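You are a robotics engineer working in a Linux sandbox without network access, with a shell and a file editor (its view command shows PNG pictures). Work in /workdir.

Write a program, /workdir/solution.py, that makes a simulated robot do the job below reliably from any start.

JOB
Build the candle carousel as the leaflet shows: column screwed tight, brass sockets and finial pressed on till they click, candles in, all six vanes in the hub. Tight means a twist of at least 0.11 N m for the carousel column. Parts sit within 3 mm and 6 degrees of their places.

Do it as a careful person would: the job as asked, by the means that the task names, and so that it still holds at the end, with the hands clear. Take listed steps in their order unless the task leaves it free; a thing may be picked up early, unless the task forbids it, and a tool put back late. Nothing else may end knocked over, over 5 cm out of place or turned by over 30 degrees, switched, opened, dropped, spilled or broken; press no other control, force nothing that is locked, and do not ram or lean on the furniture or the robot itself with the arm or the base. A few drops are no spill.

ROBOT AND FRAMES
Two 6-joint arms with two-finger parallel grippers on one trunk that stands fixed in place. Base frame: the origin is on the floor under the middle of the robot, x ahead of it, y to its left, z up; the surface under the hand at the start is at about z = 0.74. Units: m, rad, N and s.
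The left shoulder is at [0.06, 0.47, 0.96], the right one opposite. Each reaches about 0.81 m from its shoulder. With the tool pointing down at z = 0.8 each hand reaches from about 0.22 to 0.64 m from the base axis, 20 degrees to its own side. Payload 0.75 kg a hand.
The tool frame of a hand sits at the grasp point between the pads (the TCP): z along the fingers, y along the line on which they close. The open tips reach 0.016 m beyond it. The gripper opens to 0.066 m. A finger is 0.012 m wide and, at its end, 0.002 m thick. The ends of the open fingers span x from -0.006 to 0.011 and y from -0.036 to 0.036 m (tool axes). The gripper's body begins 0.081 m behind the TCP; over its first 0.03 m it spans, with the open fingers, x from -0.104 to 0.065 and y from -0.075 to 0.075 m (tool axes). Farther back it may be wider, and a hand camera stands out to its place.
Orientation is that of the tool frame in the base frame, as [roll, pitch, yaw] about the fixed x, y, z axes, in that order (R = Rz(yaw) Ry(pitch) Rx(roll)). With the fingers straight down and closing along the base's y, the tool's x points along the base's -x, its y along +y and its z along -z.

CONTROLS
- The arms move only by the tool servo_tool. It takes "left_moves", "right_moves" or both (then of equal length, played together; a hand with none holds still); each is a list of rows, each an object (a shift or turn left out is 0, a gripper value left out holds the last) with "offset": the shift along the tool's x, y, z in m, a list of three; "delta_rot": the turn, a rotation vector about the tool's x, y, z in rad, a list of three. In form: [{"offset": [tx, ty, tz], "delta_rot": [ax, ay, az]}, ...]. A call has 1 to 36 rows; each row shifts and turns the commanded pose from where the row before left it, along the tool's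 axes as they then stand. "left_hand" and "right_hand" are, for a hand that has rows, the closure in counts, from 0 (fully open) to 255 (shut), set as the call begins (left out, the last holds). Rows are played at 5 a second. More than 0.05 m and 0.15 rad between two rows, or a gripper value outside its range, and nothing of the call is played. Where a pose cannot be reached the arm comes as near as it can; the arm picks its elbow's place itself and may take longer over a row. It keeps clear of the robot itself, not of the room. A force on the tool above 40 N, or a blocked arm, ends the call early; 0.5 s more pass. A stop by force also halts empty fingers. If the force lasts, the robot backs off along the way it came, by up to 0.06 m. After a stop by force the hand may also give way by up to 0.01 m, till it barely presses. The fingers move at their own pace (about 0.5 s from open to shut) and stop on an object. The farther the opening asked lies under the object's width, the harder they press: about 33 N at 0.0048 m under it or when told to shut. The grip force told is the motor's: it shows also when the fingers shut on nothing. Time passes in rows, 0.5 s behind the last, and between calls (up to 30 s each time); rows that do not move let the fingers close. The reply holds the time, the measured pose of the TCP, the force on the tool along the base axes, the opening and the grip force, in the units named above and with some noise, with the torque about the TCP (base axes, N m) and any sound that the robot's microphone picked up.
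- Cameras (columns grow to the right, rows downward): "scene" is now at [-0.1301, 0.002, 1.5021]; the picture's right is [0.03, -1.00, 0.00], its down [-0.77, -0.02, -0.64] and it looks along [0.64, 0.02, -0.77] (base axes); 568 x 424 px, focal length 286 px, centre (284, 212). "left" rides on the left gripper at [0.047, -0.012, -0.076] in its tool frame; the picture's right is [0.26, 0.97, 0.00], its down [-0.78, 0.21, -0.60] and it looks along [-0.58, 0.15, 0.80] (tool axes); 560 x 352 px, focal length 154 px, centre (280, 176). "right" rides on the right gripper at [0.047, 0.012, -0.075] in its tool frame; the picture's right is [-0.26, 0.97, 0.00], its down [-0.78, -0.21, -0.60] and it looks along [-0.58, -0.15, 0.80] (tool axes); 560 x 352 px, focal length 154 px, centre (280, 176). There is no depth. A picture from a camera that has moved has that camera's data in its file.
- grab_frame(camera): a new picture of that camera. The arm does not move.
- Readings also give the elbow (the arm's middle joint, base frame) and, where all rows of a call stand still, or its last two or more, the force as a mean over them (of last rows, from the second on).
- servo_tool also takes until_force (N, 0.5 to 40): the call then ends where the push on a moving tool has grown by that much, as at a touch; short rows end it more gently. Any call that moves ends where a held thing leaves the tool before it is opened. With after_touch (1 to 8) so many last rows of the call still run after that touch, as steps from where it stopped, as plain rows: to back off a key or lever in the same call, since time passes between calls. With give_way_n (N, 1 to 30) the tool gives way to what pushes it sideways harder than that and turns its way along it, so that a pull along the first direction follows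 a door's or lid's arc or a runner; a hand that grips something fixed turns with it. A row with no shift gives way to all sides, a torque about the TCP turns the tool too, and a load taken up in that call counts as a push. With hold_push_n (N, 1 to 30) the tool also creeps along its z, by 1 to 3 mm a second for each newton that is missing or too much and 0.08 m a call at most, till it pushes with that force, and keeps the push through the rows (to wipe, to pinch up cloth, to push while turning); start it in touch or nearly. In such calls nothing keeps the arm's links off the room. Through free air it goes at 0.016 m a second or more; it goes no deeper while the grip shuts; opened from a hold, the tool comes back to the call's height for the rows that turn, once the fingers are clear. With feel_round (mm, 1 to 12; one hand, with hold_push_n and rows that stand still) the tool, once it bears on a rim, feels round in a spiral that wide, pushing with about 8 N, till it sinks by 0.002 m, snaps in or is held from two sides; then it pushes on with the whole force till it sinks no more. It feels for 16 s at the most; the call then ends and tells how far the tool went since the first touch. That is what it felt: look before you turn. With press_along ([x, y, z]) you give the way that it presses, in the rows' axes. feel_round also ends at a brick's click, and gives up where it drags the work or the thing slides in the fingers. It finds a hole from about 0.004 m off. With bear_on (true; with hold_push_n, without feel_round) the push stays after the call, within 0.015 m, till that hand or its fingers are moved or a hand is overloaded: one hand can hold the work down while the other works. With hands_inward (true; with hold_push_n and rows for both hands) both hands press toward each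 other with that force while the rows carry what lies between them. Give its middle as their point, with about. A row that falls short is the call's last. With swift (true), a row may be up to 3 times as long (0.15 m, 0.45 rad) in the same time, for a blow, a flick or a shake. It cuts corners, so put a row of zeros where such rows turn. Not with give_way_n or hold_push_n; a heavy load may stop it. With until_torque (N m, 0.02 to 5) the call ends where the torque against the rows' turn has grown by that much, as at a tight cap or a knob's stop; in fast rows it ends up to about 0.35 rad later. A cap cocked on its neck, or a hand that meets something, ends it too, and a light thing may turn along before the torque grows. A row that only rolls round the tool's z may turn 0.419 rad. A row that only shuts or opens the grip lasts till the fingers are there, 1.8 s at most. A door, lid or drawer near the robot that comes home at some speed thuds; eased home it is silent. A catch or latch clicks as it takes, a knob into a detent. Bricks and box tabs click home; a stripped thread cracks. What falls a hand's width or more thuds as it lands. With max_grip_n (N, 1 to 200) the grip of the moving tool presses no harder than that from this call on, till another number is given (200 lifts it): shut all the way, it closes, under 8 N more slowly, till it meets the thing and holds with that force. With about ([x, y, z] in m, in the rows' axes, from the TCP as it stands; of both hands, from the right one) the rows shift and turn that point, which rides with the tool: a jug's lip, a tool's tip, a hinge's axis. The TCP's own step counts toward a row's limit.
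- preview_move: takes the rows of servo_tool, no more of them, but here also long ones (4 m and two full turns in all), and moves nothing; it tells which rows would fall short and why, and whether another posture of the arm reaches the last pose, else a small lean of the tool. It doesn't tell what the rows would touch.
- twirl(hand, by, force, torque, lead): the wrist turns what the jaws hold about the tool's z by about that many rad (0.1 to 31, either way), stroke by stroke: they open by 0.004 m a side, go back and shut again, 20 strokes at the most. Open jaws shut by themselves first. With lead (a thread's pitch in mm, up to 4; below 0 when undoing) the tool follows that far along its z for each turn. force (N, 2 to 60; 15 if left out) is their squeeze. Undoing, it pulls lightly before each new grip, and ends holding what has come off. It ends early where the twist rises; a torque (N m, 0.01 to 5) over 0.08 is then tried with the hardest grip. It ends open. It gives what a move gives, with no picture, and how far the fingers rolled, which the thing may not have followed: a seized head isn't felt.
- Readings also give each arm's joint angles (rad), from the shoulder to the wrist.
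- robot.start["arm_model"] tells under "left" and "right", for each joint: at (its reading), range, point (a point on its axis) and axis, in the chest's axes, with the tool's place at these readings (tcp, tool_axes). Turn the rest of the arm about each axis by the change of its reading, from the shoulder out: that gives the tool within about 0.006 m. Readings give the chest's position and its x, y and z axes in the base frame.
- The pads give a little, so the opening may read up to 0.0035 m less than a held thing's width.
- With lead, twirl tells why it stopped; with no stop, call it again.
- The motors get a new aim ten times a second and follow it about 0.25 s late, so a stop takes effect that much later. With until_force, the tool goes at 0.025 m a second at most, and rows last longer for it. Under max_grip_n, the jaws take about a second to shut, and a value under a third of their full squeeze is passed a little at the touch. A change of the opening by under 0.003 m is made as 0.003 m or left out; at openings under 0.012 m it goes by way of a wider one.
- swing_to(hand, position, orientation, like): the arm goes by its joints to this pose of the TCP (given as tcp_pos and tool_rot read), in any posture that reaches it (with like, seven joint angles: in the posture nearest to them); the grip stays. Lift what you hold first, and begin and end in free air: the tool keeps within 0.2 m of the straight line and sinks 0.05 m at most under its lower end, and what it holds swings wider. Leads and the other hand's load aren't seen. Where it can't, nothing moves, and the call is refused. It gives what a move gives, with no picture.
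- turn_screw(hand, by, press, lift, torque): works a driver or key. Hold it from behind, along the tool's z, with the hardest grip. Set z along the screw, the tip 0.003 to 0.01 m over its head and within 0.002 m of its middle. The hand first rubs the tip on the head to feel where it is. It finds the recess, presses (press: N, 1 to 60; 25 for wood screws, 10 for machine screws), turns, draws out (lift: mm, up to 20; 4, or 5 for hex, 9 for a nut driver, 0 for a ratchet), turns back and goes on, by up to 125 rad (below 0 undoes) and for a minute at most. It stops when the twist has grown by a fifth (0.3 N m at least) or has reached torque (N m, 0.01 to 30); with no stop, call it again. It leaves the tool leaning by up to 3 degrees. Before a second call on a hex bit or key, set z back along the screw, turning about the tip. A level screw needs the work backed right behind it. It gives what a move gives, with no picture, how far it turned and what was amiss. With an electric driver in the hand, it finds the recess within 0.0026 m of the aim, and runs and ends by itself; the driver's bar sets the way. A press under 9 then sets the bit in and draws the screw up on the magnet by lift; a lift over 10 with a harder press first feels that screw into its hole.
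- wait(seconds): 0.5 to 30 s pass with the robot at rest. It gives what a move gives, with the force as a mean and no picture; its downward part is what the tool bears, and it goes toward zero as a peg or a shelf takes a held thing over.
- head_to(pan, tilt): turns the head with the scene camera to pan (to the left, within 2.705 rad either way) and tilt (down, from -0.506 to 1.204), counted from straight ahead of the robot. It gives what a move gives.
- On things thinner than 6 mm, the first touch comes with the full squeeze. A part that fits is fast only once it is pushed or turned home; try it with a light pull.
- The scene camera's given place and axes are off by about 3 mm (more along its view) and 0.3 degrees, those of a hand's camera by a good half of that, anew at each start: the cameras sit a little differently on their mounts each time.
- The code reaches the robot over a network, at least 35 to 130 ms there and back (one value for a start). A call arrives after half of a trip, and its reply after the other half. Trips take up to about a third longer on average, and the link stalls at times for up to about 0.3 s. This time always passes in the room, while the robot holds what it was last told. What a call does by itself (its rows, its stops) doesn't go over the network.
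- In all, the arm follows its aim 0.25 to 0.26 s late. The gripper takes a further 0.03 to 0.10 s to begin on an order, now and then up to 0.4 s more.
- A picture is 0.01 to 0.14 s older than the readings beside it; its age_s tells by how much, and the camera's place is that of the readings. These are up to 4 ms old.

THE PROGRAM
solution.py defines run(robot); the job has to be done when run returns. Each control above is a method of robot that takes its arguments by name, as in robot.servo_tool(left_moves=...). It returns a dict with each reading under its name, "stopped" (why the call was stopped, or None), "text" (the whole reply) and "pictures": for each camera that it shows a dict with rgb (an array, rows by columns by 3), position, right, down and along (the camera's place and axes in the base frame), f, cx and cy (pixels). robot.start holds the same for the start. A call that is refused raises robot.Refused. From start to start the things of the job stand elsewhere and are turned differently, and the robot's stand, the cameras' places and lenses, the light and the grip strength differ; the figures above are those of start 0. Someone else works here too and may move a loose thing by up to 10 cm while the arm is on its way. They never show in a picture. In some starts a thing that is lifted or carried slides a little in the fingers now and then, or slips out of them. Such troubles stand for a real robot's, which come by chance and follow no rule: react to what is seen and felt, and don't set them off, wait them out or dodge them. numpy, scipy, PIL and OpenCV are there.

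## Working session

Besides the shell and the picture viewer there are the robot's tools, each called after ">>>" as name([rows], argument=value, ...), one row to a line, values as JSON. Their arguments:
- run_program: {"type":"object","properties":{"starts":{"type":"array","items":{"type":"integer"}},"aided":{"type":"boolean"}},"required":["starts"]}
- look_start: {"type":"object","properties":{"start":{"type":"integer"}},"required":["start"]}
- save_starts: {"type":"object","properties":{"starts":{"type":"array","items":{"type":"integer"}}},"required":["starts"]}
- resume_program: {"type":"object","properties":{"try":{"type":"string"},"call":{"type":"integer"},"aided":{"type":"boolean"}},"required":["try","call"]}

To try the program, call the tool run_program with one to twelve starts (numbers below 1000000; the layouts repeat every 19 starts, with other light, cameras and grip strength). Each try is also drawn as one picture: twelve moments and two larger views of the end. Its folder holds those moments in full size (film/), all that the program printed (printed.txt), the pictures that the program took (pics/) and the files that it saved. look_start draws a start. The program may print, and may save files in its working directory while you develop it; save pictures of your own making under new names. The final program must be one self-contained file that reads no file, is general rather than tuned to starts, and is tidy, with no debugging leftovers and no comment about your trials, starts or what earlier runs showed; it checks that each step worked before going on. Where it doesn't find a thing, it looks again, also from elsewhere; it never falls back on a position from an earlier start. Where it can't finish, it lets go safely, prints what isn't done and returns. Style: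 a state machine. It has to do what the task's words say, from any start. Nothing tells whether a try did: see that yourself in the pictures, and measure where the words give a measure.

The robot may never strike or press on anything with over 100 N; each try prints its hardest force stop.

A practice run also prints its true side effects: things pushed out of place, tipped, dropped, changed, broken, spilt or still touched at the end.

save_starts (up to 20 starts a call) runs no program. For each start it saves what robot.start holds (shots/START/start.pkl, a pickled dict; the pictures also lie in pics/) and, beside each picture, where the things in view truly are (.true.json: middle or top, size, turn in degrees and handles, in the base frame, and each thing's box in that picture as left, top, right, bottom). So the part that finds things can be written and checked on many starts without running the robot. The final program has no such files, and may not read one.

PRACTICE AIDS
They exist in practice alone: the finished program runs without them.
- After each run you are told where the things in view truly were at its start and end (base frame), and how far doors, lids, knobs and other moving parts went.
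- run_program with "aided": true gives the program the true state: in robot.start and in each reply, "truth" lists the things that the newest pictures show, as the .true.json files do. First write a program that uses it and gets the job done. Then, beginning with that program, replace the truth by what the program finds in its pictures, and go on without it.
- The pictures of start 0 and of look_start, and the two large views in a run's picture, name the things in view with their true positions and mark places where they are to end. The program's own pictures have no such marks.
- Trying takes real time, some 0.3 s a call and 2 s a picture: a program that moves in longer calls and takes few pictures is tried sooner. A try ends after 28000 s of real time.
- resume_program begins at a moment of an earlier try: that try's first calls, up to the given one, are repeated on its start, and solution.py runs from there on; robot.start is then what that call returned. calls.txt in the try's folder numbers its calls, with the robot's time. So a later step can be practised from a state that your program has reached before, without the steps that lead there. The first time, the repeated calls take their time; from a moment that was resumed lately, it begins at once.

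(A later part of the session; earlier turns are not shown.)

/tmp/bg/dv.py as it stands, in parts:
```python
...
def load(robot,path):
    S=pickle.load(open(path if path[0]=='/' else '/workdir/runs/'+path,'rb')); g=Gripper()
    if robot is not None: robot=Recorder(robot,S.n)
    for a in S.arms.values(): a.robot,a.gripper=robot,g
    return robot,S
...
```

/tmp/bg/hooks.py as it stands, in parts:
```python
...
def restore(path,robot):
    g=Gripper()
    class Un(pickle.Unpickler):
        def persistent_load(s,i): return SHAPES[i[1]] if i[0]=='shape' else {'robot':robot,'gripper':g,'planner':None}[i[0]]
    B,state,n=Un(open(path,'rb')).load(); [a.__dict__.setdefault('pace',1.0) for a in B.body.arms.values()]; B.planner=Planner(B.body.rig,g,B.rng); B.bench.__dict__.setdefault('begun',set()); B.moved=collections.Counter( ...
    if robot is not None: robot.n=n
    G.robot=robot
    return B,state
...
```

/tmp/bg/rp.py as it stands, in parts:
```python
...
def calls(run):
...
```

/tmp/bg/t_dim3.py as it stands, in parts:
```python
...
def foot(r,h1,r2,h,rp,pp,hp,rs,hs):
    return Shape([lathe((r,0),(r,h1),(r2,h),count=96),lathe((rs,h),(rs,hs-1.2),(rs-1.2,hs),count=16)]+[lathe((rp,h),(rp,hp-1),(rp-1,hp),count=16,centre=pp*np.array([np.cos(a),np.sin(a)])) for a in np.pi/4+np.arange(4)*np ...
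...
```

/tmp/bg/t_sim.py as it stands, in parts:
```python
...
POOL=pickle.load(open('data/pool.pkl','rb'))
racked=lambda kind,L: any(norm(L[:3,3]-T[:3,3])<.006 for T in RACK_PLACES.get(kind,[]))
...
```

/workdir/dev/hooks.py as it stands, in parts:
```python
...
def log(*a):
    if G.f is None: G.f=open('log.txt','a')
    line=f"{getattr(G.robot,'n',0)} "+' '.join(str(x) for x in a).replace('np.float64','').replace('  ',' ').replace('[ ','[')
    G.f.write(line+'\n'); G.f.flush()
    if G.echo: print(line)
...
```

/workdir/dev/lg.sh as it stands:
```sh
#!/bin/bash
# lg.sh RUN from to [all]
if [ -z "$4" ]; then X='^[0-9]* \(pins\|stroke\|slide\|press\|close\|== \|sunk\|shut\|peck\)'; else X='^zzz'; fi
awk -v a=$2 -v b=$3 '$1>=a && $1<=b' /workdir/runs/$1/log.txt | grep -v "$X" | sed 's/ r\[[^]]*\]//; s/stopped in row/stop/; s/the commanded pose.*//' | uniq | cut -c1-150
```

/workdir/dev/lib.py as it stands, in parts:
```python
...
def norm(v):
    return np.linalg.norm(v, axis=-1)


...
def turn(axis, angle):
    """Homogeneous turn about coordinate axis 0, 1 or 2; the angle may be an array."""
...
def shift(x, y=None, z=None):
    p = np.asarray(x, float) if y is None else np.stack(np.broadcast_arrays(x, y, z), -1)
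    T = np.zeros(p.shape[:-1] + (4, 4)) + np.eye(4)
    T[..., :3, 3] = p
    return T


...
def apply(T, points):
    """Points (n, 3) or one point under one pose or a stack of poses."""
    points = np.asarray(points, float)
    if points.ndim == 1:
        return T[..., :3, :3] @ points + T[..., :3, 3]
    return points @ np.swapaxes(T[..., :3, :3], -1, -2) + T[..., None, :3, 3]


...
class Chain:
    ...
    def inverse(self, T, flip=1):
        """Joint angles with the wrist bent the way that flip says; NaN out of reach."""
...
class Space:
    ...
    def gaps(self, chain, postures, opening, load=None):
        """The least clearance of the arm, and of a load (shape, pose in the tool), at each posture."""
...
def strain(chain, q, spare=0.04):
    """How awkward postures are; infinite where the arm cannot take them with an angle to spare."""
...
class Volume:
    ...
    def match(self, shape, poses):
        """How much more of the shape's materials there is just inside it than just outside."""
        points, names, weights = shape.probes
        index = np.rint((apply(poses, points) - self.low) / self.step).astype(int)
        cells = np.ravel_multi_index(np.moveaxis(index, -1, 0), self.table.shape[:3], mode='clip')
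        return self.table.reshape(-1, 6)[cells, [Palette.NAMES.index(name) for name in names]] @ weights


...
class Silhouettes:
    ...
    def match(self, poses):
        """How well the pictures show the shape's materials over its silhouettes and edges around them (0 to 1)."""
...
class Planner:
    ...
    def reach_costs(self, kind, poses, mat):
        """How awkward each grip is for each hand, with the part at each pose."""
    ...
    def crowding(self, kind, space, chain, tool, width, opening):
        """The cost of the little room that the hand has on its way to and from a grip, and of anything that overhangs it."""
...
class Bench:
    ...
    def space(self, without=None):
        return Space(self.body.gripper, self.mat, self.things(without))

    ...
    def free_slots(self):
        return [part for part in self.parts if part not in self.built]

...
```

```bash
cd /workdir/dev; cat > t_stat2.py <<'EOF'
import re,glob,collections,numpy as np
S=collections.defaultdict(list); Rr=collections.defaultdict(list)
for f in sorted(glob.glob('../runs/04[4-9]_start*/log.txt')+glob.glob('../runs/05*_start*/log.txt')):
    if '049_start57' in f: continue
    kind=None; want=None; wait=None; sunk=None
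    for l in open(f):
        m=re.match(r'\d+ == (\w+) (\w+)',l)
        if m:
            kind=m[2]
            if m[1]=='release' and sunk is not None: S[kind].append(sunk)
            if m[1]=='mount': sunk=None
        m=re.match(r'\d+ sunk ([-\d.]+)',l)
        if m: sunk=float(m[1])
        m=re.match(r'\d+ plan (\w+) (aside )?[-\d.]+ w([\d.]+) \w+@\[.*?\]t(\d+)\S+ \w+@\[.*?\]t(\d+)',l)
        if m: want=(m[1],int(m[5]),m[2],m[3])
        elif ' plan ' in l: want=None
        if ' down ' in l: wait=want if want and not want[2] else None
        m=re.match(r'\d+ refit (\w+) .* d\[(.*?)\] r\[(.*?)\]',l)
        if m and wait:
            r=[float(x) for x in m[3].split()]; Rr[wait[:2]].append(round(np.hypot(*r[:2]))); wait=None
for k,v in S.items(): print(k,len(v),np.percentile(v,[5,50,90]).round(1),sorted(v)[-14:])
for k,v in sorted(Rr.items()): print(k,len(v),sorted(v)[-32:])
EOF
python3 t_stat2.py;  grep -E " (plan|refit|down|shut|TROUBLE) " ../runs/050_start73/log.txt | awk '$1>1400 && $1<1900' | grep -v "down\|shut" | cut -c1-220
```

```text
column 35 [4.2 5.1 5.7] [5.2, 5.3, 5.3, 5.3, 5.3, 5.4, 5.4, 5.4, 5.5, 5.6, 5.8, 6.0, 6.2, 6.2]
candle 136 [-0.6  1.2  2.5] [2.5, 2.5, 2.7, 2.7, 2.9, 2.9, 2.9, 3.4, 3.9, 4.1, 4.1, 4.2, 4.2, 4.6]
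hub 34 [-0.6  0.2  1.9] [0.2, 0.2, 0.2, 0.3, 0.4, 0.5, 0.8, 0.9, 1.2, 1.9, 1.9, 3.7, 4.4, 4.8]
vane 206 [-1.3 -0.3  1.2] [2.6, 2.9, 3.2, 3.3, 3.3, 3.8, 3.9, 3.9, 4.2, 4.3, 4.6, 4.7, 4.8, 7.0]
finial 31 [3.  3.8 4.6] [3.9, 4.0, 4.0, 4.0, 4.0, 4.0, 4.1, 4.1, 4.2, 4.5, 4.6, 4.7, 6.0, 6.0]
('candle', 0) 40 [0, 0, 0, 0, 0, 0, 0, 0, 0, 0, 0, 0, 0, 0, 0, 0, 0, 0, 0, 0, 0, 0, 0, 1, 1, 1, 1, 1, 1, 1, 1, 1]
('column', 91) 13 [0, 0, 0, 0, 0, 0, 0, 0, 0, 0, 0, 0, 0]
('finial', 0) 33 [0, 0, 0, 0, 0, 0, 0, 0, 0, 0, 0, 0, 0, 0, 0, 0, 0, 0, 0, 0, 0, 0, 0, 0, 0, 2, 3, 3, 3, 3, 3, 4]
('finial', 90) 6 [0, 0, 0, 0, 0, 0]
('hub', 0) 5 [0, 0, 0, 0, 0]
('socket', 0) 65 [0, 0, 0, 0, 0, 0, 0, 0, 0, 0, 0, 0, 0, 0, 0, 0, 0, 0, 0, 0, 0, 0, 1, 1, 1, 1, 1, 1, 1, 1, 1, 1]
('socket', 57) 10 [0, 1, 1, 1, 4, 6, 7, 12, 12, 134]
('vane', 30) 140 [5, 5, 5, 5, 5, 5, 5, 5, 5, 5, 5, 5, 5, 5, 5, 5, 5, 5, 6, 6, 6, 6, 6, 6, 6, 6, 6, 7, 26, 28, 29, 31]
('vane', 49) 58 [18, 18, 19, 19, 19, 19, 19, 19, 19, 19, 19, 19, 19, 19, 20, 20, 20, 20, 20, 20, 20, 20, 20, 20, 20, 20, 20, 20, 20, 20, 159, 163]
('vane', 105) 3 [19, 19, 19]
1401 refit vane [(1.35)] d[-1.3 -0.6 -0.9] r[0.9 -2.8 -0.1]
1401 plan vane 9.9 w9.8 L38@[-32  3]t38(0.6) L49@[-32  4]t49(2.2) R49@[-32  4]t49(2.1) R3(0.9)
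1424 plan vane 3.0 w9.8 R49@[-34  5]t49(2.1) R3(0.9)
1434 refit vane [(1.25), (1.32)] d[3.7 0.3 -1.5] r[-3.4 14.9 -1.4]
1434 plan vane 10.6 w9.8 L34@[-31  5]t34(1.3) L49@[-32  4]t49(2.2) R49@[-32  4]t49(2.1) R3(0.9)
1443 refit vane [(1.4)] d[-2. -1.1 -1.3] r[-0.4 3.7 -0.3]
1443 plan vane 10.8 w9.8 L35@[-33  4]t30(0.9) L51@[-63 85]t49(2.4) R49@[-63 85]t49(2.1) R17(1.1)
1469 plan vane 3.4 w9.8 R49@[-64 87]t49(2.1) R17(1.1)
1478 refit vane [(1.4)] d[2.1 0.7 -1.2] r[-4.9 18.9 -2.2]
1478 plan vane 10.4 w9.8 L28@[-62 88]t30(0.9) L48@[-63 85]t49(2.0) R49@[-63 85]t49(2.1) R17(1.1)
1486 refit vane [(1.43)] d[-1.1 -0.9 -0.7] r[-0. -0.6 0. ]
1486 plan vane 9.5 w9.8 L29@[-63 87]t31(-0.1) L48@[-63 85]t49(2.0) R49@[-63 85]t49(2.1) R17(1.1)
1509 plan vane 3.4 w9.8 R49@[-65 85]t49(2.1) R17(1.1)
1517 refit vane [(1.45)] d[3.2 0.9 -1.1] r[-5.1 18.7 -1.5]
1517 plan vane 10.4 w9.8 L28@[-62 86]t30(1.1) L48@[-32  4]t49(2.3) R49@[-32  4]t49(2.1) R3(0.9)
1547 plan vane 3.0 w9.8 R49@[-33  4]t49(2.1) R3(0.9)
1556 refit vane [(1.47)] d[2. -0.7 -1.5] r[-4.2 19. -3.2]
1556 plan vane 12.1 w9.8 L35@[-31  4]t30(2.0) L51@[-63 85]t49(2.5) R49@[-63 85]t49(2.1) R17(1.1)
1564 refit vane [(1.38)] d[-0.1 -1.8 -1.1] r[0. -0.7 0.2]
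1564 plan vane 11.2 w9.8 L35@[-31  2]t31(1.2) L51@[-63 85]t49(2.5) R49@[-63 85]t49(2.1) R17(1.1)
1591 plan vane 3.4 w9.8 R49@[-64 87]t49(2.1) R17(1.1)
1599 refit vane [(1.42)] d[2.9 0.3 -0.9] r[-5. 18.7 -2. ]
1599 plan vane 10.4 w9.8 L28@[-61 87]t30(1.1) L48@[-32  4]t49(2.3) R49@[-32  4]t49(2.1) R3(0.9)
1614 refit vane [(1.54)] d[-1.5 -1. -1.6] r[0.4 0.1 0.1]
1614 plan vane 9.5 w9.8 L28@[-62 86]t30(0.2) L48@[-32  4]t49(2.3) R49@[-32  4]t49(2.1) R3(0.9)
1636 plan vane 3.0 w9.8 R49@[-33  4]t49(2.1) R3(0.9)
1645 refit vane [(1.32)] d[2.2 -0.3 -1. ] r[-4.3 18.8 -2.6]
1645 plan vane 12.0 w9.8 L35@[-31  4]t30(1.9) L51@[-63 85]t49(2.5) R49@[-63 85]t49(2.1) R17(1.1)
1653 refit vane [(1.46)] d[-0.2 -1.3 -1.2] r[0.2 -0.2 0. ]
1653 plan vane 11.1 w9.8 L35@[-31  2]t30(1.0) L51@[-63 85]t49(2.5) R49@[-63 85]t49(2.1) R17(1.1)
1679 plan vane 3.4 w9.8 R49@[-63 86]t49(2.1) R17(1.1)
1688 refit vane [(1.22), (1.33)] d[3.1 0.8 -1.2] r[-3.9 14.4 -1.4]
1688 plan vane 11.5 w9.8 L33@[-60 87]t34(1.3) L48@[-32  4]t49(3.2) R49@[-32  4]t49(2.1) R3(0.9)
1697 refit vane [(1.53)] d[-1.6 -0.7 -1.7] r[0.8 0.4 0.3]
1697 plan vane 10.6 w9.8 L33@[-62 86]t34(0.3) L48@[-32  4]t49(3.2) R49@[-32  4]t49(2.1) R3(0.9)
1723 plan vane 3.0 w9.8 R49@[-33  4]t49(2.1) R3(0.9)
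1732 refit vane [(1.37)] d[3.6 -0.2 -1.9] r[-3.6 18.7 -2.2]
1732 plan vane 11.9 w9.8 L35@[-30  4]t30(1.9) L51@[-63 85]t49(2.5) R49@[-63 85]t49(2.1) R17(1.1)
1758 plan vane 3.4 w9.8 R49@[-64 86]t49(2.1) R17(1.1)
1766 refit vane [(1.33)] d[4.2 0.6 -1.8] r[-4.4 18.6 -1.7]
1766 plan vane 10.5 w9.8 L29@[-60 86]t30(1.1) L48@[-32  4]t49(2.3) R49@[-32  4]t49(2.1) R3(0.9)
1775 refit vane [(1.45)] d[-1.5 -0.8 -0.1] r[0.7 -3.  1. ]
1775 plan vane 10.5 w9.8 L32@[-61 86]t33(0.2) L48@[-32  4]t49(3.2) R49@[-32  4]t49(2.1) R3(0.9)
1798 plan vane 3.0 w9.8 R49@[-32  4]t49(2.1) R3(0.9)
1807 refit vane [(0.75), (1.04)] d[-5.7 -0.2 8.9] r[11.8 -158.8  22.5]
1807 plan vane ROUGH right -0.5 @[-39.5 53.1] open 29.8 lean 53.0 y [0.05 -0.92 0.4 ]
1816 TROUBLE the fingers did not close on the vane as meant 
1832 plan vane NONE
1832 plan vane NONE
1832 plan vane NONE
1832 plan vane NONE
1832 plan vane ROUGH left 1.7 @[-39.5 53.1] open 30.6 lean 5.9 y [-0.03 -0.91 -0.41]
1840 refit vane [(0.4), (1.54)] d[-6.1 -4.3 -19.7] r[0.8 124.2 -2.9]
1840 plan vane 15.4 w11.5 L5@[-44  0]t86(-0.4) L45@[-58 148]t49(1.9) L48@[-58 148]t49(3.5) L28@[-62  7]t30(1.0) R29@[-62  7]t30(1.1) R17(0.3)
1866 plan vane 9.8 w9.8 L48@[-58 148]t49(3.5) L28@[-62  7]t30(1.0) R29@[-62  7]t30(0.9) R17(1.1)
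1872 refit vane [(1.47)] d[-0.4 0.1 -1.1] r[6.9 -13.4 -2.5]
1872 plan vane 7.5 w9.8 L33@[-59 148]t34(1.1) L28@[-62  7]t30(1.0) R29@[-62  7]t30(0.9) R17(1.1)
1897 plan vane 2.2 w9.8 R29@[-62  8]t30(0.9) R17(1.1)
```

```bash
cd /workdir/dev; ./lg.sh 050_start78 1125 1146 all; echo; ./lg.sh 050_start78 1355 1406 all; echo; ./lg.sh 050_start75 1003 1024 all; echo;  ./lg.sh 050_start73 2095 2151 all | grep -v audit
```

```text
1130 refit vane [(1.2), (1.03)] d[-1.  0.2 -1. ]
1130 plan vane ROUGH left 1.0 @[-114.1 373.6] open 24.3 lean 13.2 y [0.01 1.  0.08]
1130 == grasp vane 2713s
1135 close 0.67 0.75 d[-0.  0.1 -0.1]
1143 TROUBLE the hand has met something 
1143 == recover vane 2744s
1146 == choose vane 2752s
1146 == inspect vane 2752s

1356 held 0.78 45 d[0.1 0. -0.1] w 8.8 TRUE d[-6.8 2.2 -0.3] tilt 4/3 yaw -110/-110
1356 depth 0.4 [-0.1 0.  0.3]
1356 spin 0.77 47 d[-0.  0.4 -0.1] TRUE d[-7.9 2.1 0.8] tilt 0/0 yaw -50/-50
1359 peck [-0.5 -0.5] [-1. -1.5 -6. ] tool [-1.7 -0.5 -0.1]
1363 sunk -0.3 [-4.51 -4.01 2.65]
1363 == release vane 3224s
1366 == check vane 3232s
1370 built hub 0.62 64 d[-0.4 -0.5 0.2] TRUE d[-7.6 2.  0.7] tilt 0/0 yaw -50/-49
1370 check vane 0.6 172 d[-0.  0.1 0.9] TRUE d[-7.8 2.4 0.8] tilt 2/3 yaw -110/-109
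1370 == choose vane 3235s
1370 plan finial 7.5 w15.2 R45@[-97 -379]t90(1.2) R45@[-106 -13]t0(1.0) R0@[-106 -13]t0(1.9) R0(0.5)
1370 == approach finial 3238s
1376 refit finial [(1.48), (1.47)] d[-0.8 0.7 -0.1]
1376 plan finial 6.8 w15.2 R45@[-98 -378]t90(0.5) R45@[-106 -13]t0(1.0) R0@[-106 -13]t0(1.9) R0(0.4)
1376 == grasp finial 3251s
1381 close 0.64 0.57 d[-0.  0.  0.1]
1384 shut [-0.9 -0.3 0.5] width 15.0 15.2
1384 == lift finial 3263s
1385 lift [2.2 0.5 39.9] [5.02 1.37 -3.86]
1386 held 0.62 46 d[0.1 0. -0.3] w 15.0 
1386 == set_down finial 3266s
1386 TROUBLE there is no clear way 
1386 == recover finial 3291s
1390 == set_down finial 3315s
1390 TROUBLE there is no clear way 
1390 == recover finial 3345s
1394 == set_down finial 3370s
1394 route slope 0.03
1396 held 0.84 47 d[0.  0. -0.3] w 15.0 
1402 down [-0.3 -1.1 0.3]
1405 == choose finial 3441s
1405 == inspect finial 3441s

1003 == check vane 2456s
1007 built hub 0.62 107 d[-0.1 -0.2 0.4] TRUE d[3.7 -2.2 0.6] tilt 2/0 yaw 74/-46
1007 check vane 0.6 179 d[0.2 -0.4 -0.5] TRUE d[2.9 -3.7 -1.3] tilt 4/3 yaw -46/-46
1007 == choose vane 2460s
1007 plan vane 20.5 w8.0 L46@[-179 202]t154(0.8) L55@[-46 -188]t105(1.4) R15@[-46 -188]t105(0.7) R45@[-109 -242]t49(1.9) L48@[-109 -242]t49(3.8) L17(0
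1007 == approach vane 2462s
1013 refit vane [(1.24), (1.21)] d[-1. -1.2 -0.4]
1013 plan vane 18.3 w8.0 L50@[-180 201]t150(0.3) L55@[-46 -188]t105(1.4) R17@[-46 -188]t105(0.8) R42@[-48 -225]t49(1.8) L48@[-48 -225]t49(2.4) L7(0.2)
1013 == grasp vane 2477s
1018 close 0.59 0.54 d[0.1 0.1 0.1]
1021 shut [0.1 0.3 0.3] width 0.0 8.0
1021 TROUBLE the fingers did not close on the vane as meant 
1021 == recover vane 2493s
1024 == choose vane 2497s
1024 == inspect vane 2497s

2096 sunk 4.0 [-2.73 -2.91 4.29]
2096 == release finial 4441s
2099 == check finial 4448s
2103 check finial 0.68 102 d[-0.5 0.4 4.8] 
2103 == reseat finial 4451s
2109 reseat 9.5 0.982328135768044 
2110   [2110 servo_tool t=3319.9] heard: snap
2110 press 5 [0.3 0.2 -2.5] [-0.53 -1.07 6.98] 6.7 1.4 snap
2111 press 10 [-0.1 0.3 -4.9] [1.37 0.74 13.71] 9.5 1.6 snap
2112 press 15 [-0.1 0.2 -4.9] [3.88 2.85 23.18] 9.5 1.3 snap
2113   [2113 servo_tool t=3324.4] stop 2 (right hand): the held thing left the tool; 
2113 TROUBLE stop 2 (right hand): the held thing left the tool; 
2113 == recover finial 4474s
2116 == choose finial 4477s
2116 == inspect finial 4477s
2128 mat 0.51 644 d[0. -0.2 -0. ]
2128 built foot 0.55 914 d[0.1 0.2 0.4] TRUE d[1.3 -0.5 1.2] tilt 0/0 yaw 66/-23
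2128 built hub 0.59 221 d[-0.4 0.6 0.7] TRUE d[1.7 -1.1 0.4] tilt 0/0 yaw 32/-28
2128 align vane 0.71 552 -1.0
2128 == choose finial 4500s
2128 == review finial 4500s
2128 == check finial 4501s
2132 check finial 0.56 112 d[-0.3 -0.5 2.8] 
2132 == reseat finial 4511s
2137 reseat 8.4 0.9981849953464272 
2138 press 5 [-0.2 -0.6 -1. ] [-1.16 -1.51 3.03] 8.4 1.4 
2139 press 10 [-0.1 -0.5 -1.9] [1.44 1.27 10.27] 9.0 1.4 
2140 press 15 [0.2 -0.4 -3.9] [2.91 2.52 18.06] 10.4 1.4 
2141 press 20 [-0. -0.5 -5.3] [3.31 2.93 25.94] 11.8 1.3 
2142 press 24 [0.1 -0.4 -5.6] [2.61 2.16 26.83] 12.0 1.2 
2143 press 28 [0. -0.6 -5.7] [0.25 -0.42 26.74] 12.0 1.3 
2144 press 31 [0.2 -0.5 -6.5] [4.92 4.27 36.06] 12.9 1.2 
2147 == check finial 4550s
2151 check finial 0.63 102 d[-0.6 -1.2 2. ] 
2151 == choose finial 4553s
2151 == inspect finial 4553s
```

```bash
cd /workdir/dev; grep -E "site|stroke|built foot" ../runs/050_start81/log.txt | cut -c1-170 | head -20; cat > t_slot.py <<'EOF'
from t_sim import *
B,_=restore('/workdir/runs/050_start81/s/0570_choose.pkl',R); be=B.bench; P=B.planner; g=P.grips['socket']; M=inv(be.mat.T)
slot=be.free_slots()[0]; print(mm(apply(M,slot.middle)),mm(apply(M,be.foot.middle)),[(t.kind,mm(apply(M,t.middle)[:2]).round().tolist()) for t in be.loose if norm(t.middle-slot.middle)<.2])
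def costs(sp):
    c=P.reach_costs('socket',slot.T[None],be.mat.T)[0]; o=[]
    for k in (0,1):
        for cl in np.flatnonzero(np.isfinite(g.mounting)):
            for s in np.flatnonzero(np.isfinite(c[k,cl])):
                x=P.crowding('socket',sp,P.chains[k],slot.T@g.poses[cl,s],g.widths[cl],g.openings[cl])
                if np.isfinite(x): o.append(f'{k}/{cl}/{s}:{c[k,cl,s]:.1f}+{x:.1f}')
    return o
print(costs(be.space()))
be.loose=[t for t in be.loose if t.kind!='candle']; print(costs(be.space()))
EOF
python3 t_slot.py; cat m4_world.py | head -30
```

```text
65 == choose_site 290s
65 site [-85. -190.  0.] [(0.718), (0.466)]
65 == clear_site 290s
90 == clear_site hub 344s
116 == clear_site column 394s
122 built foot 0.67 175 d[-0.5 -0.2 0.1] r[-0.  0.1 0.1] TRUE d[7.1 -2.  1. ] tilt 0/0 yaw -90/0
143 == clear_site foot 465s
175 built foot 0.68 479 d[0.6 0.1 0.1] r[0. -0. -0.2] TRUE d[5.8 -1.8 1.1] tilt 0/0 yaw 131/-138
220 built foot 0.69 117 d[-0.4 0.2 -0.1] r[0. 0. 0.1] TRUE d[6.1 -2.  1.2] tilt 0/0 yaw 131/-138
258 stroke 0 114.4 25.0 [0.4 0.5] [0.03 0.03 0.02 0.01 0.04]
274 stroke 1 113.9 25.0 [0.2 0.9] [0.03 0.03 0.02 0.01 0.04 0.02 0.  0.02 0.06]
288 stroke 2 112.4 25.0 [1. 0.8] [0.04 0.02 0.  0.02 0.06 0.01 0.02 0.02 -0. ]
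313 stroke 3 110.8 25.0 [0.4 0.4] [0.05 0.04 0.04 0.04 0.02 0.05 0.01 0.1 0.06]
343 stroke 4 103.5 22.5 [1. 0.4] [0.02 0.02 0.05 0.01 0.2 0.24 0.09 0.13 0.15]
360 stroke 5 102.0 22.5 [1.3 0.1] [0.24 0.09 0.13 0.15 0.18 0.09 0.18 0.17 0.18]
375 built foot 0.7 420 d[0.9 -0.2 0.1] r[0.  -0. -13.6] TRUE d[6. -1.5 1.1] tilt 0/0 yaw 28/-152
426 built foot 0.72 148 d[0.2 -0.4 -0.1] r[-0. -0. -0.] TRUE d[5.8 -1.1 1.3] tilt 0/0 yaw 28/-152
449 built foot 0.69 298 d[0.8 1.3 -0.7] r[-0.1 -0.  0.1] TRUE d[6.4 -1.6 1.8] tilt 0/0 yaw 28/-152
472 built foot 0.75 150 d[-0.1 0.1 -0.2] r[-0. -0. -0.3] TRUE d[6.5 -1.6 1.3] tilt 0/0 yaw 28/-152
495 built foot 0.73 412 d[0.2 0.1 -0.2] r[-0.1 0.1 -0.3] TRUE d[5.5 -1.2 1.3] tilt 0/0 yaw 27/-152
[-105.8 -250.5   29.8] [ -87.2 -191.4   14.2] [('hub', [72.0, -245.0]), ('candle', [-105.0, -330.0]), ('candle', [-35.0, -330.0]), ('candle', [35.0, -330.0]), ('finial', [-150.0, -64.0])]
[]
[]

# --------------------------------------------------------------- clearance

def slabs(*layers):
    return np.vstack([box(xs, ys, (z,)) for z, xs, ys in layers])


class Gripper:
    """The right hand's bulk in its tool frame; a finger is given from its tip's inner face outward."""

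    TIP = np.array([0.003, 0.0, 0.016])
    WIDEST = 0.066
    FINGER = slabs((16, (-2.5, 8.5), (0, 1.8)), (-50, (-25, 26), (7, 10)), (-33, (-16, 17), (28,)),
                   (-44, (-21, 17), (35,)), (-58, (-27, 17), (35,)), (-78, (-27, 20), (9, 31))) / 1000
    BODY = [p / 1000 for p in (
        box((-26, 24), (-77, 77), (-102, -77)),
        slabs((-70, (40, 58), (-6, 28)), (-82, (20, 66), (-6, 28)), (-100, (20, 62), (-6, 28))),
        slabs((-94, (-102, -92), (-25, 25)), (-120, (-113, -40), (-25, 25)), (-140, (-80, -40), (-25, 25))),
        box((-42, 20), (-27, 27), (-135, -86)), lathe((43, -135), (43, -225), count=12))]
    FOREARM = 0.04

    def __init__(self):
        self.finger, self.body = Field([self.FINGER], 0.001, 0.04), Field(self.BODY, 0.003, 0.04)
        self.finger_planes = planes_of(self.FINGER)
        self.bulk = np.vstack(self.BODY + [self.BODY[1] * [1, -1, 1]])

    def fingers(self, opening):
        return [(self.FINGER + [0, opening / 2, 0]) * [1, side, 1] for side in (-1, 1)]

    def finger_gap(self, local, opening):
```

```bash
cd /workdir/dev; cat > t_slot.py <<'EOF'
from t_sim import *
B,_=restore('/workdir/runs/050_start81/s/0570_choose.pkl',R); be=B.bench; P=B.planner; g=P.grips['socket']; M=inv(be.mat.T)
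slot=be.free_slots()[0]; sp=be.space(); ch=P.chains[1]; cl=np.flatnonzero(np.isfinite(g.mounting))[0]
for a in range(0,360,5):
    tool=slot.T@turn(2,np.radians(a))@g.poses[cl,0]; q=ch.inverse(tool); c=apply(inv(tool),be.foot.middle)
    gs=[min(sp.gaps(ch,ch.inverse(tool@shift(0,0,np.linspace(0,-.04,4))),o)) for o in (.0337,.027,.0197)]
    if gs[2]>-.003: print(a,mm(c[:2]).round(),'q6',q[5].round(2),'strain',strain(ch,q).round(1),mm(np.array(gs)))
EOF
python3 t_slot.py
```

```text
0 [ 47. -44.] q6 -2.97 strain inf [8.4 8.4 8.4]
5 [ 50. -40.] q6 -3.06 strain inf [11. 11. 11.]
10 [ 54. -36.] q6 3.14 strain inf [12.6 12.6 12.6]
15 [ 57. -31.] q6 3.05 strain inf [9.5 9.5 9.5]
20 [ 59. -26.] q6 2.96 strain inf [3.6 3.6 3.6]
25 [ 61. -21.] q6 2.87 strain 0.2 [0.4 0.4 0.4]
85 [50. 40.] q6 1.82 strain 0.1 [-2.4 -2.4 -2.4]
90 [47. 44.] q6 1.73 strain 0.1 [0.6 0.6 0.6]
95 [43. 48.] q6 1.65 strain 0.1 [3.6 3.6 3.6]
100 [39. 51.] q6 1.56 strain 0.0 [0.3 0.3 0.3]
180 [-41.  44.] q6 0.17 strain 0.0 [-2.4 -2.4 -2.4]
185 [-44.  40.] q6 0.08 strain 0.0 [-0.7 -0.7 -0.7]
190 [-48.  36.] q6 -0.0 strain 0.0 [-3. -3. -3.]
265 [-44. -40.] q6 -1.31 strain 0.0 [0.5 0.5 0.5]
270 [-41. -44.] q6 -1.39 strain 0.0 [-2.4 -2.4 -2. ]
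350 [ 39. -51.] q6 -2.79 strain 0.2 [0.3 0.3 0.3]
355 [ 43. -48.] q6 -2.88 strain 0.2 [5.5 5.5 5.5]
```

```bash
cd /workdir/dev; cat > t_downs.py <<'EOF'
from t_sim import *
import glob,re
sh=SHAPES['vane']; print('hull rests',[(d.round(2).tolist(),round(np.degrees(np.arccos(-d[2])))) for d in sh.rests])
D=[]
for L in POOL['vane']:
    if not racked('vane',L):
        P=apply(L,sh.corners); on=np.all(abs(P[:,:2])<MAT_HALF,1); D.append((round(np.degrees(np.arccos(L[2,2]))),(-L[2,:3]).round(2).tolist(),'flat' if on.all()==on.any() else 'edge'))
for d in sorted(D): print(*d,end='; ')
print(); print('socket',sorted(round(np.degrees(np.arccos(L[2,2]))) for L in POOL['socket']))
C=collections.Counter()
for f in glob.glob('../runs/050_start*/calls.pkl')[:4]:
    f=open(f,'rb'); last={}
    while True:
        try: n,k,r=pickle.load(f)
        except Exception: break
        if isinstance(r,dict):
            for t in r.get('truth') or []:
                if 'vane' in t['name'] and t['centre'][2]<.762:
                    key=tuple(np.round(t['centre'],3)),t['tilt']; last[key]=last.get(key,0)+1
    C.update((k[1],k[0][2]) for k,v in last.items() if v>8)
print(sorted(C.items()))
EOF
python3 t_downs.py | sed 's/np.float64//g'; grep -n "rests" -B1 -A14 m3_shape.py | head -60
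```

```text
hull rests [([-1.0, -0.0, 0.0], 90), ([-0.11, 0.99, -0.07], 86), ([0.0, -0.6, -0.8], 37), ([0.0, -0.22, 0.98], 167), ([0.0, 0.9, -0.44], 64), ([0.17, 0.47, -0.87], 30), ([1.0, -0.0, 0.0], 90)]
5 [-0.02, -0.09, -1.0] edge; 6 [0.1, -0.05, -0.99] edge; 6 [0.1, 0.0, -0.99] edge; 8 [0.12, 0.08, -0.99] edge; 9 [0.13, 0.1, -0.99] edge; 12 [0.13, 0.15, -0.98] flat; 17 [0.04, 0.29, -0.96] edge; 17 [0.04, 0.3, -0.95] edge; 17 [0.04, 0.3, -0.95] edge; 18 [0.04, 0.3, -0.95] edge; 18 [0.04, 0.3, -0.95] edge; 18 [0.04, 0.3, -0.95] edge; 18 [0.04, 0.31, -0.95] edge; 18 [0.04, 0.31, -0.95] edge; 18 [0.04, 0.31, -0.95] edge; 18 [0.04, 0.31, -0.95] edge; 19 [0.04, 0.32, -0.95] edge; 19 [0.05, 0.32, -0.95] edge; 20 [0.02, 0.33, -0.94] edge; 27 [0.04, 0.45, -0.89] edge; 28 [0.05, 0.47, -0.88] edge; 28 [0.05, 0.47, -0.88] edge; 29 [0.04, 0.48, -0.87] edge; 30 [0.05, 0.5, -0.86] edge; 30 [0.15, 0.48, -0.87] edge; 30 [0.16, 0.47, -0.87] flat; 30 [0.16, 0.47, -0.87] flat; 30 [0.16, 0.47, -0.87] flat; 30 [0.16, 0.48, -0.87] flat; 33 [0.13, 0.52, -0.84] flat; 34 [0.04, 0.56, -0.83] edge; 34 [0.15, 0.54, -0.83] flat; 34 [0.15, 0.54, -0.83] flat; 36 [0.14, 0.56, -0.81] edge; 36 [0.14, 0.57, -0.81] flat; 38 [0.04, 0.61, -0.79] edge; 71 [-0.14, 0.93, -0.33] edge; 80 [-0.07, 0.98, -0.18] flat; 85 [-0.12, 0.99, -0.09] edge; 85 [-0.12, 0.99, -0.08] edge; 85 [-0.1, 0.99, -0.09] flat; 
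socket [0, 0, 0, 0, 0, 0, 0, 0, 0, 0, 0, 0, 0, 0, 0, 0, 0, 0, 0, 0, 0, 0, 0, 0, 0, 0, 0, 0, 0, 0, 0, 0, 0, 0, 0, 0, 0, 0, 0, 0, 0, 0, 0, 0, 0, 0, 0, 0, 0, 0, 0, 0, 0, 0, 0, 0, 0, 0, 0, 0, 0, 1, 1, 6, 7, 9, 58, 58, 60, 63, 67, 109, 109, 109, 109, 110]
[((3, (0.756)), 3), ((4, (0.756)), 1), ((5, (0.756)), 2), ((6, (0.75)), 2), ((6, (0.756)), 1), ((7, (0.75)), 2), ((17, (0.753)), 5), ((29, (0.751)), 4), ((31, (0.757)), 6), ((32, (0.757)), 1), ((33, (0.757)), 1), ((34, (0.746)), 2), ((34, (0.757)), 17), ((85, (0.751)), 2)]
113-    @functools.cached_property
114:    def rests(self):
115-        """The directions (shape's frame) that can point down while it lies still on a level top."""
116-        planes, centre = planes_of(self.corners), np.argwhere(self.field.table <= 0).mean(0) * self.field.step + self.field.low
117-        feet = centre - planes[:, :3] * (planes @ np.r_[centre, 1])[:, None]
118-        return planes[(feet @ planes[:, :3].T + planes[:, 3]).max(1) < 1e-6, :3]
119-
120-    @functools.cached_property
121-    def field(self):
122-        return Field(self.pieces, max(0.001, self.radius / 50), 0.03)
123-
124-    def outline(self, eye):
125-        """Edge samples seen from the eye (shape's frame): indices, outward ways, outer or not."""
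126-        sight = eye - self.points
127-        front1, front2 = np.sum(self.n1 * sight, 1) > 0, np.sum(self.n2 * sight, 1) > 0
128-        index = np.flatnonzero((front1 != front2) | (self.crease & front1))
```

```bash
cd /workdir/dev; wc -l m*_*.py hooks.py
```

```text
   215 m1_kin.py
   179 m2_cal.py
   275 m3_shape.py
    44 m4_world.py
   112 m5_parts.py
   231 m6_arm.py
   158 m7_way.py
   333 m8_find.py
   255 m9_plan.py
   234 ma_bench.py
   606 mb_job.py
    78 hooks.py
  2720 total
```

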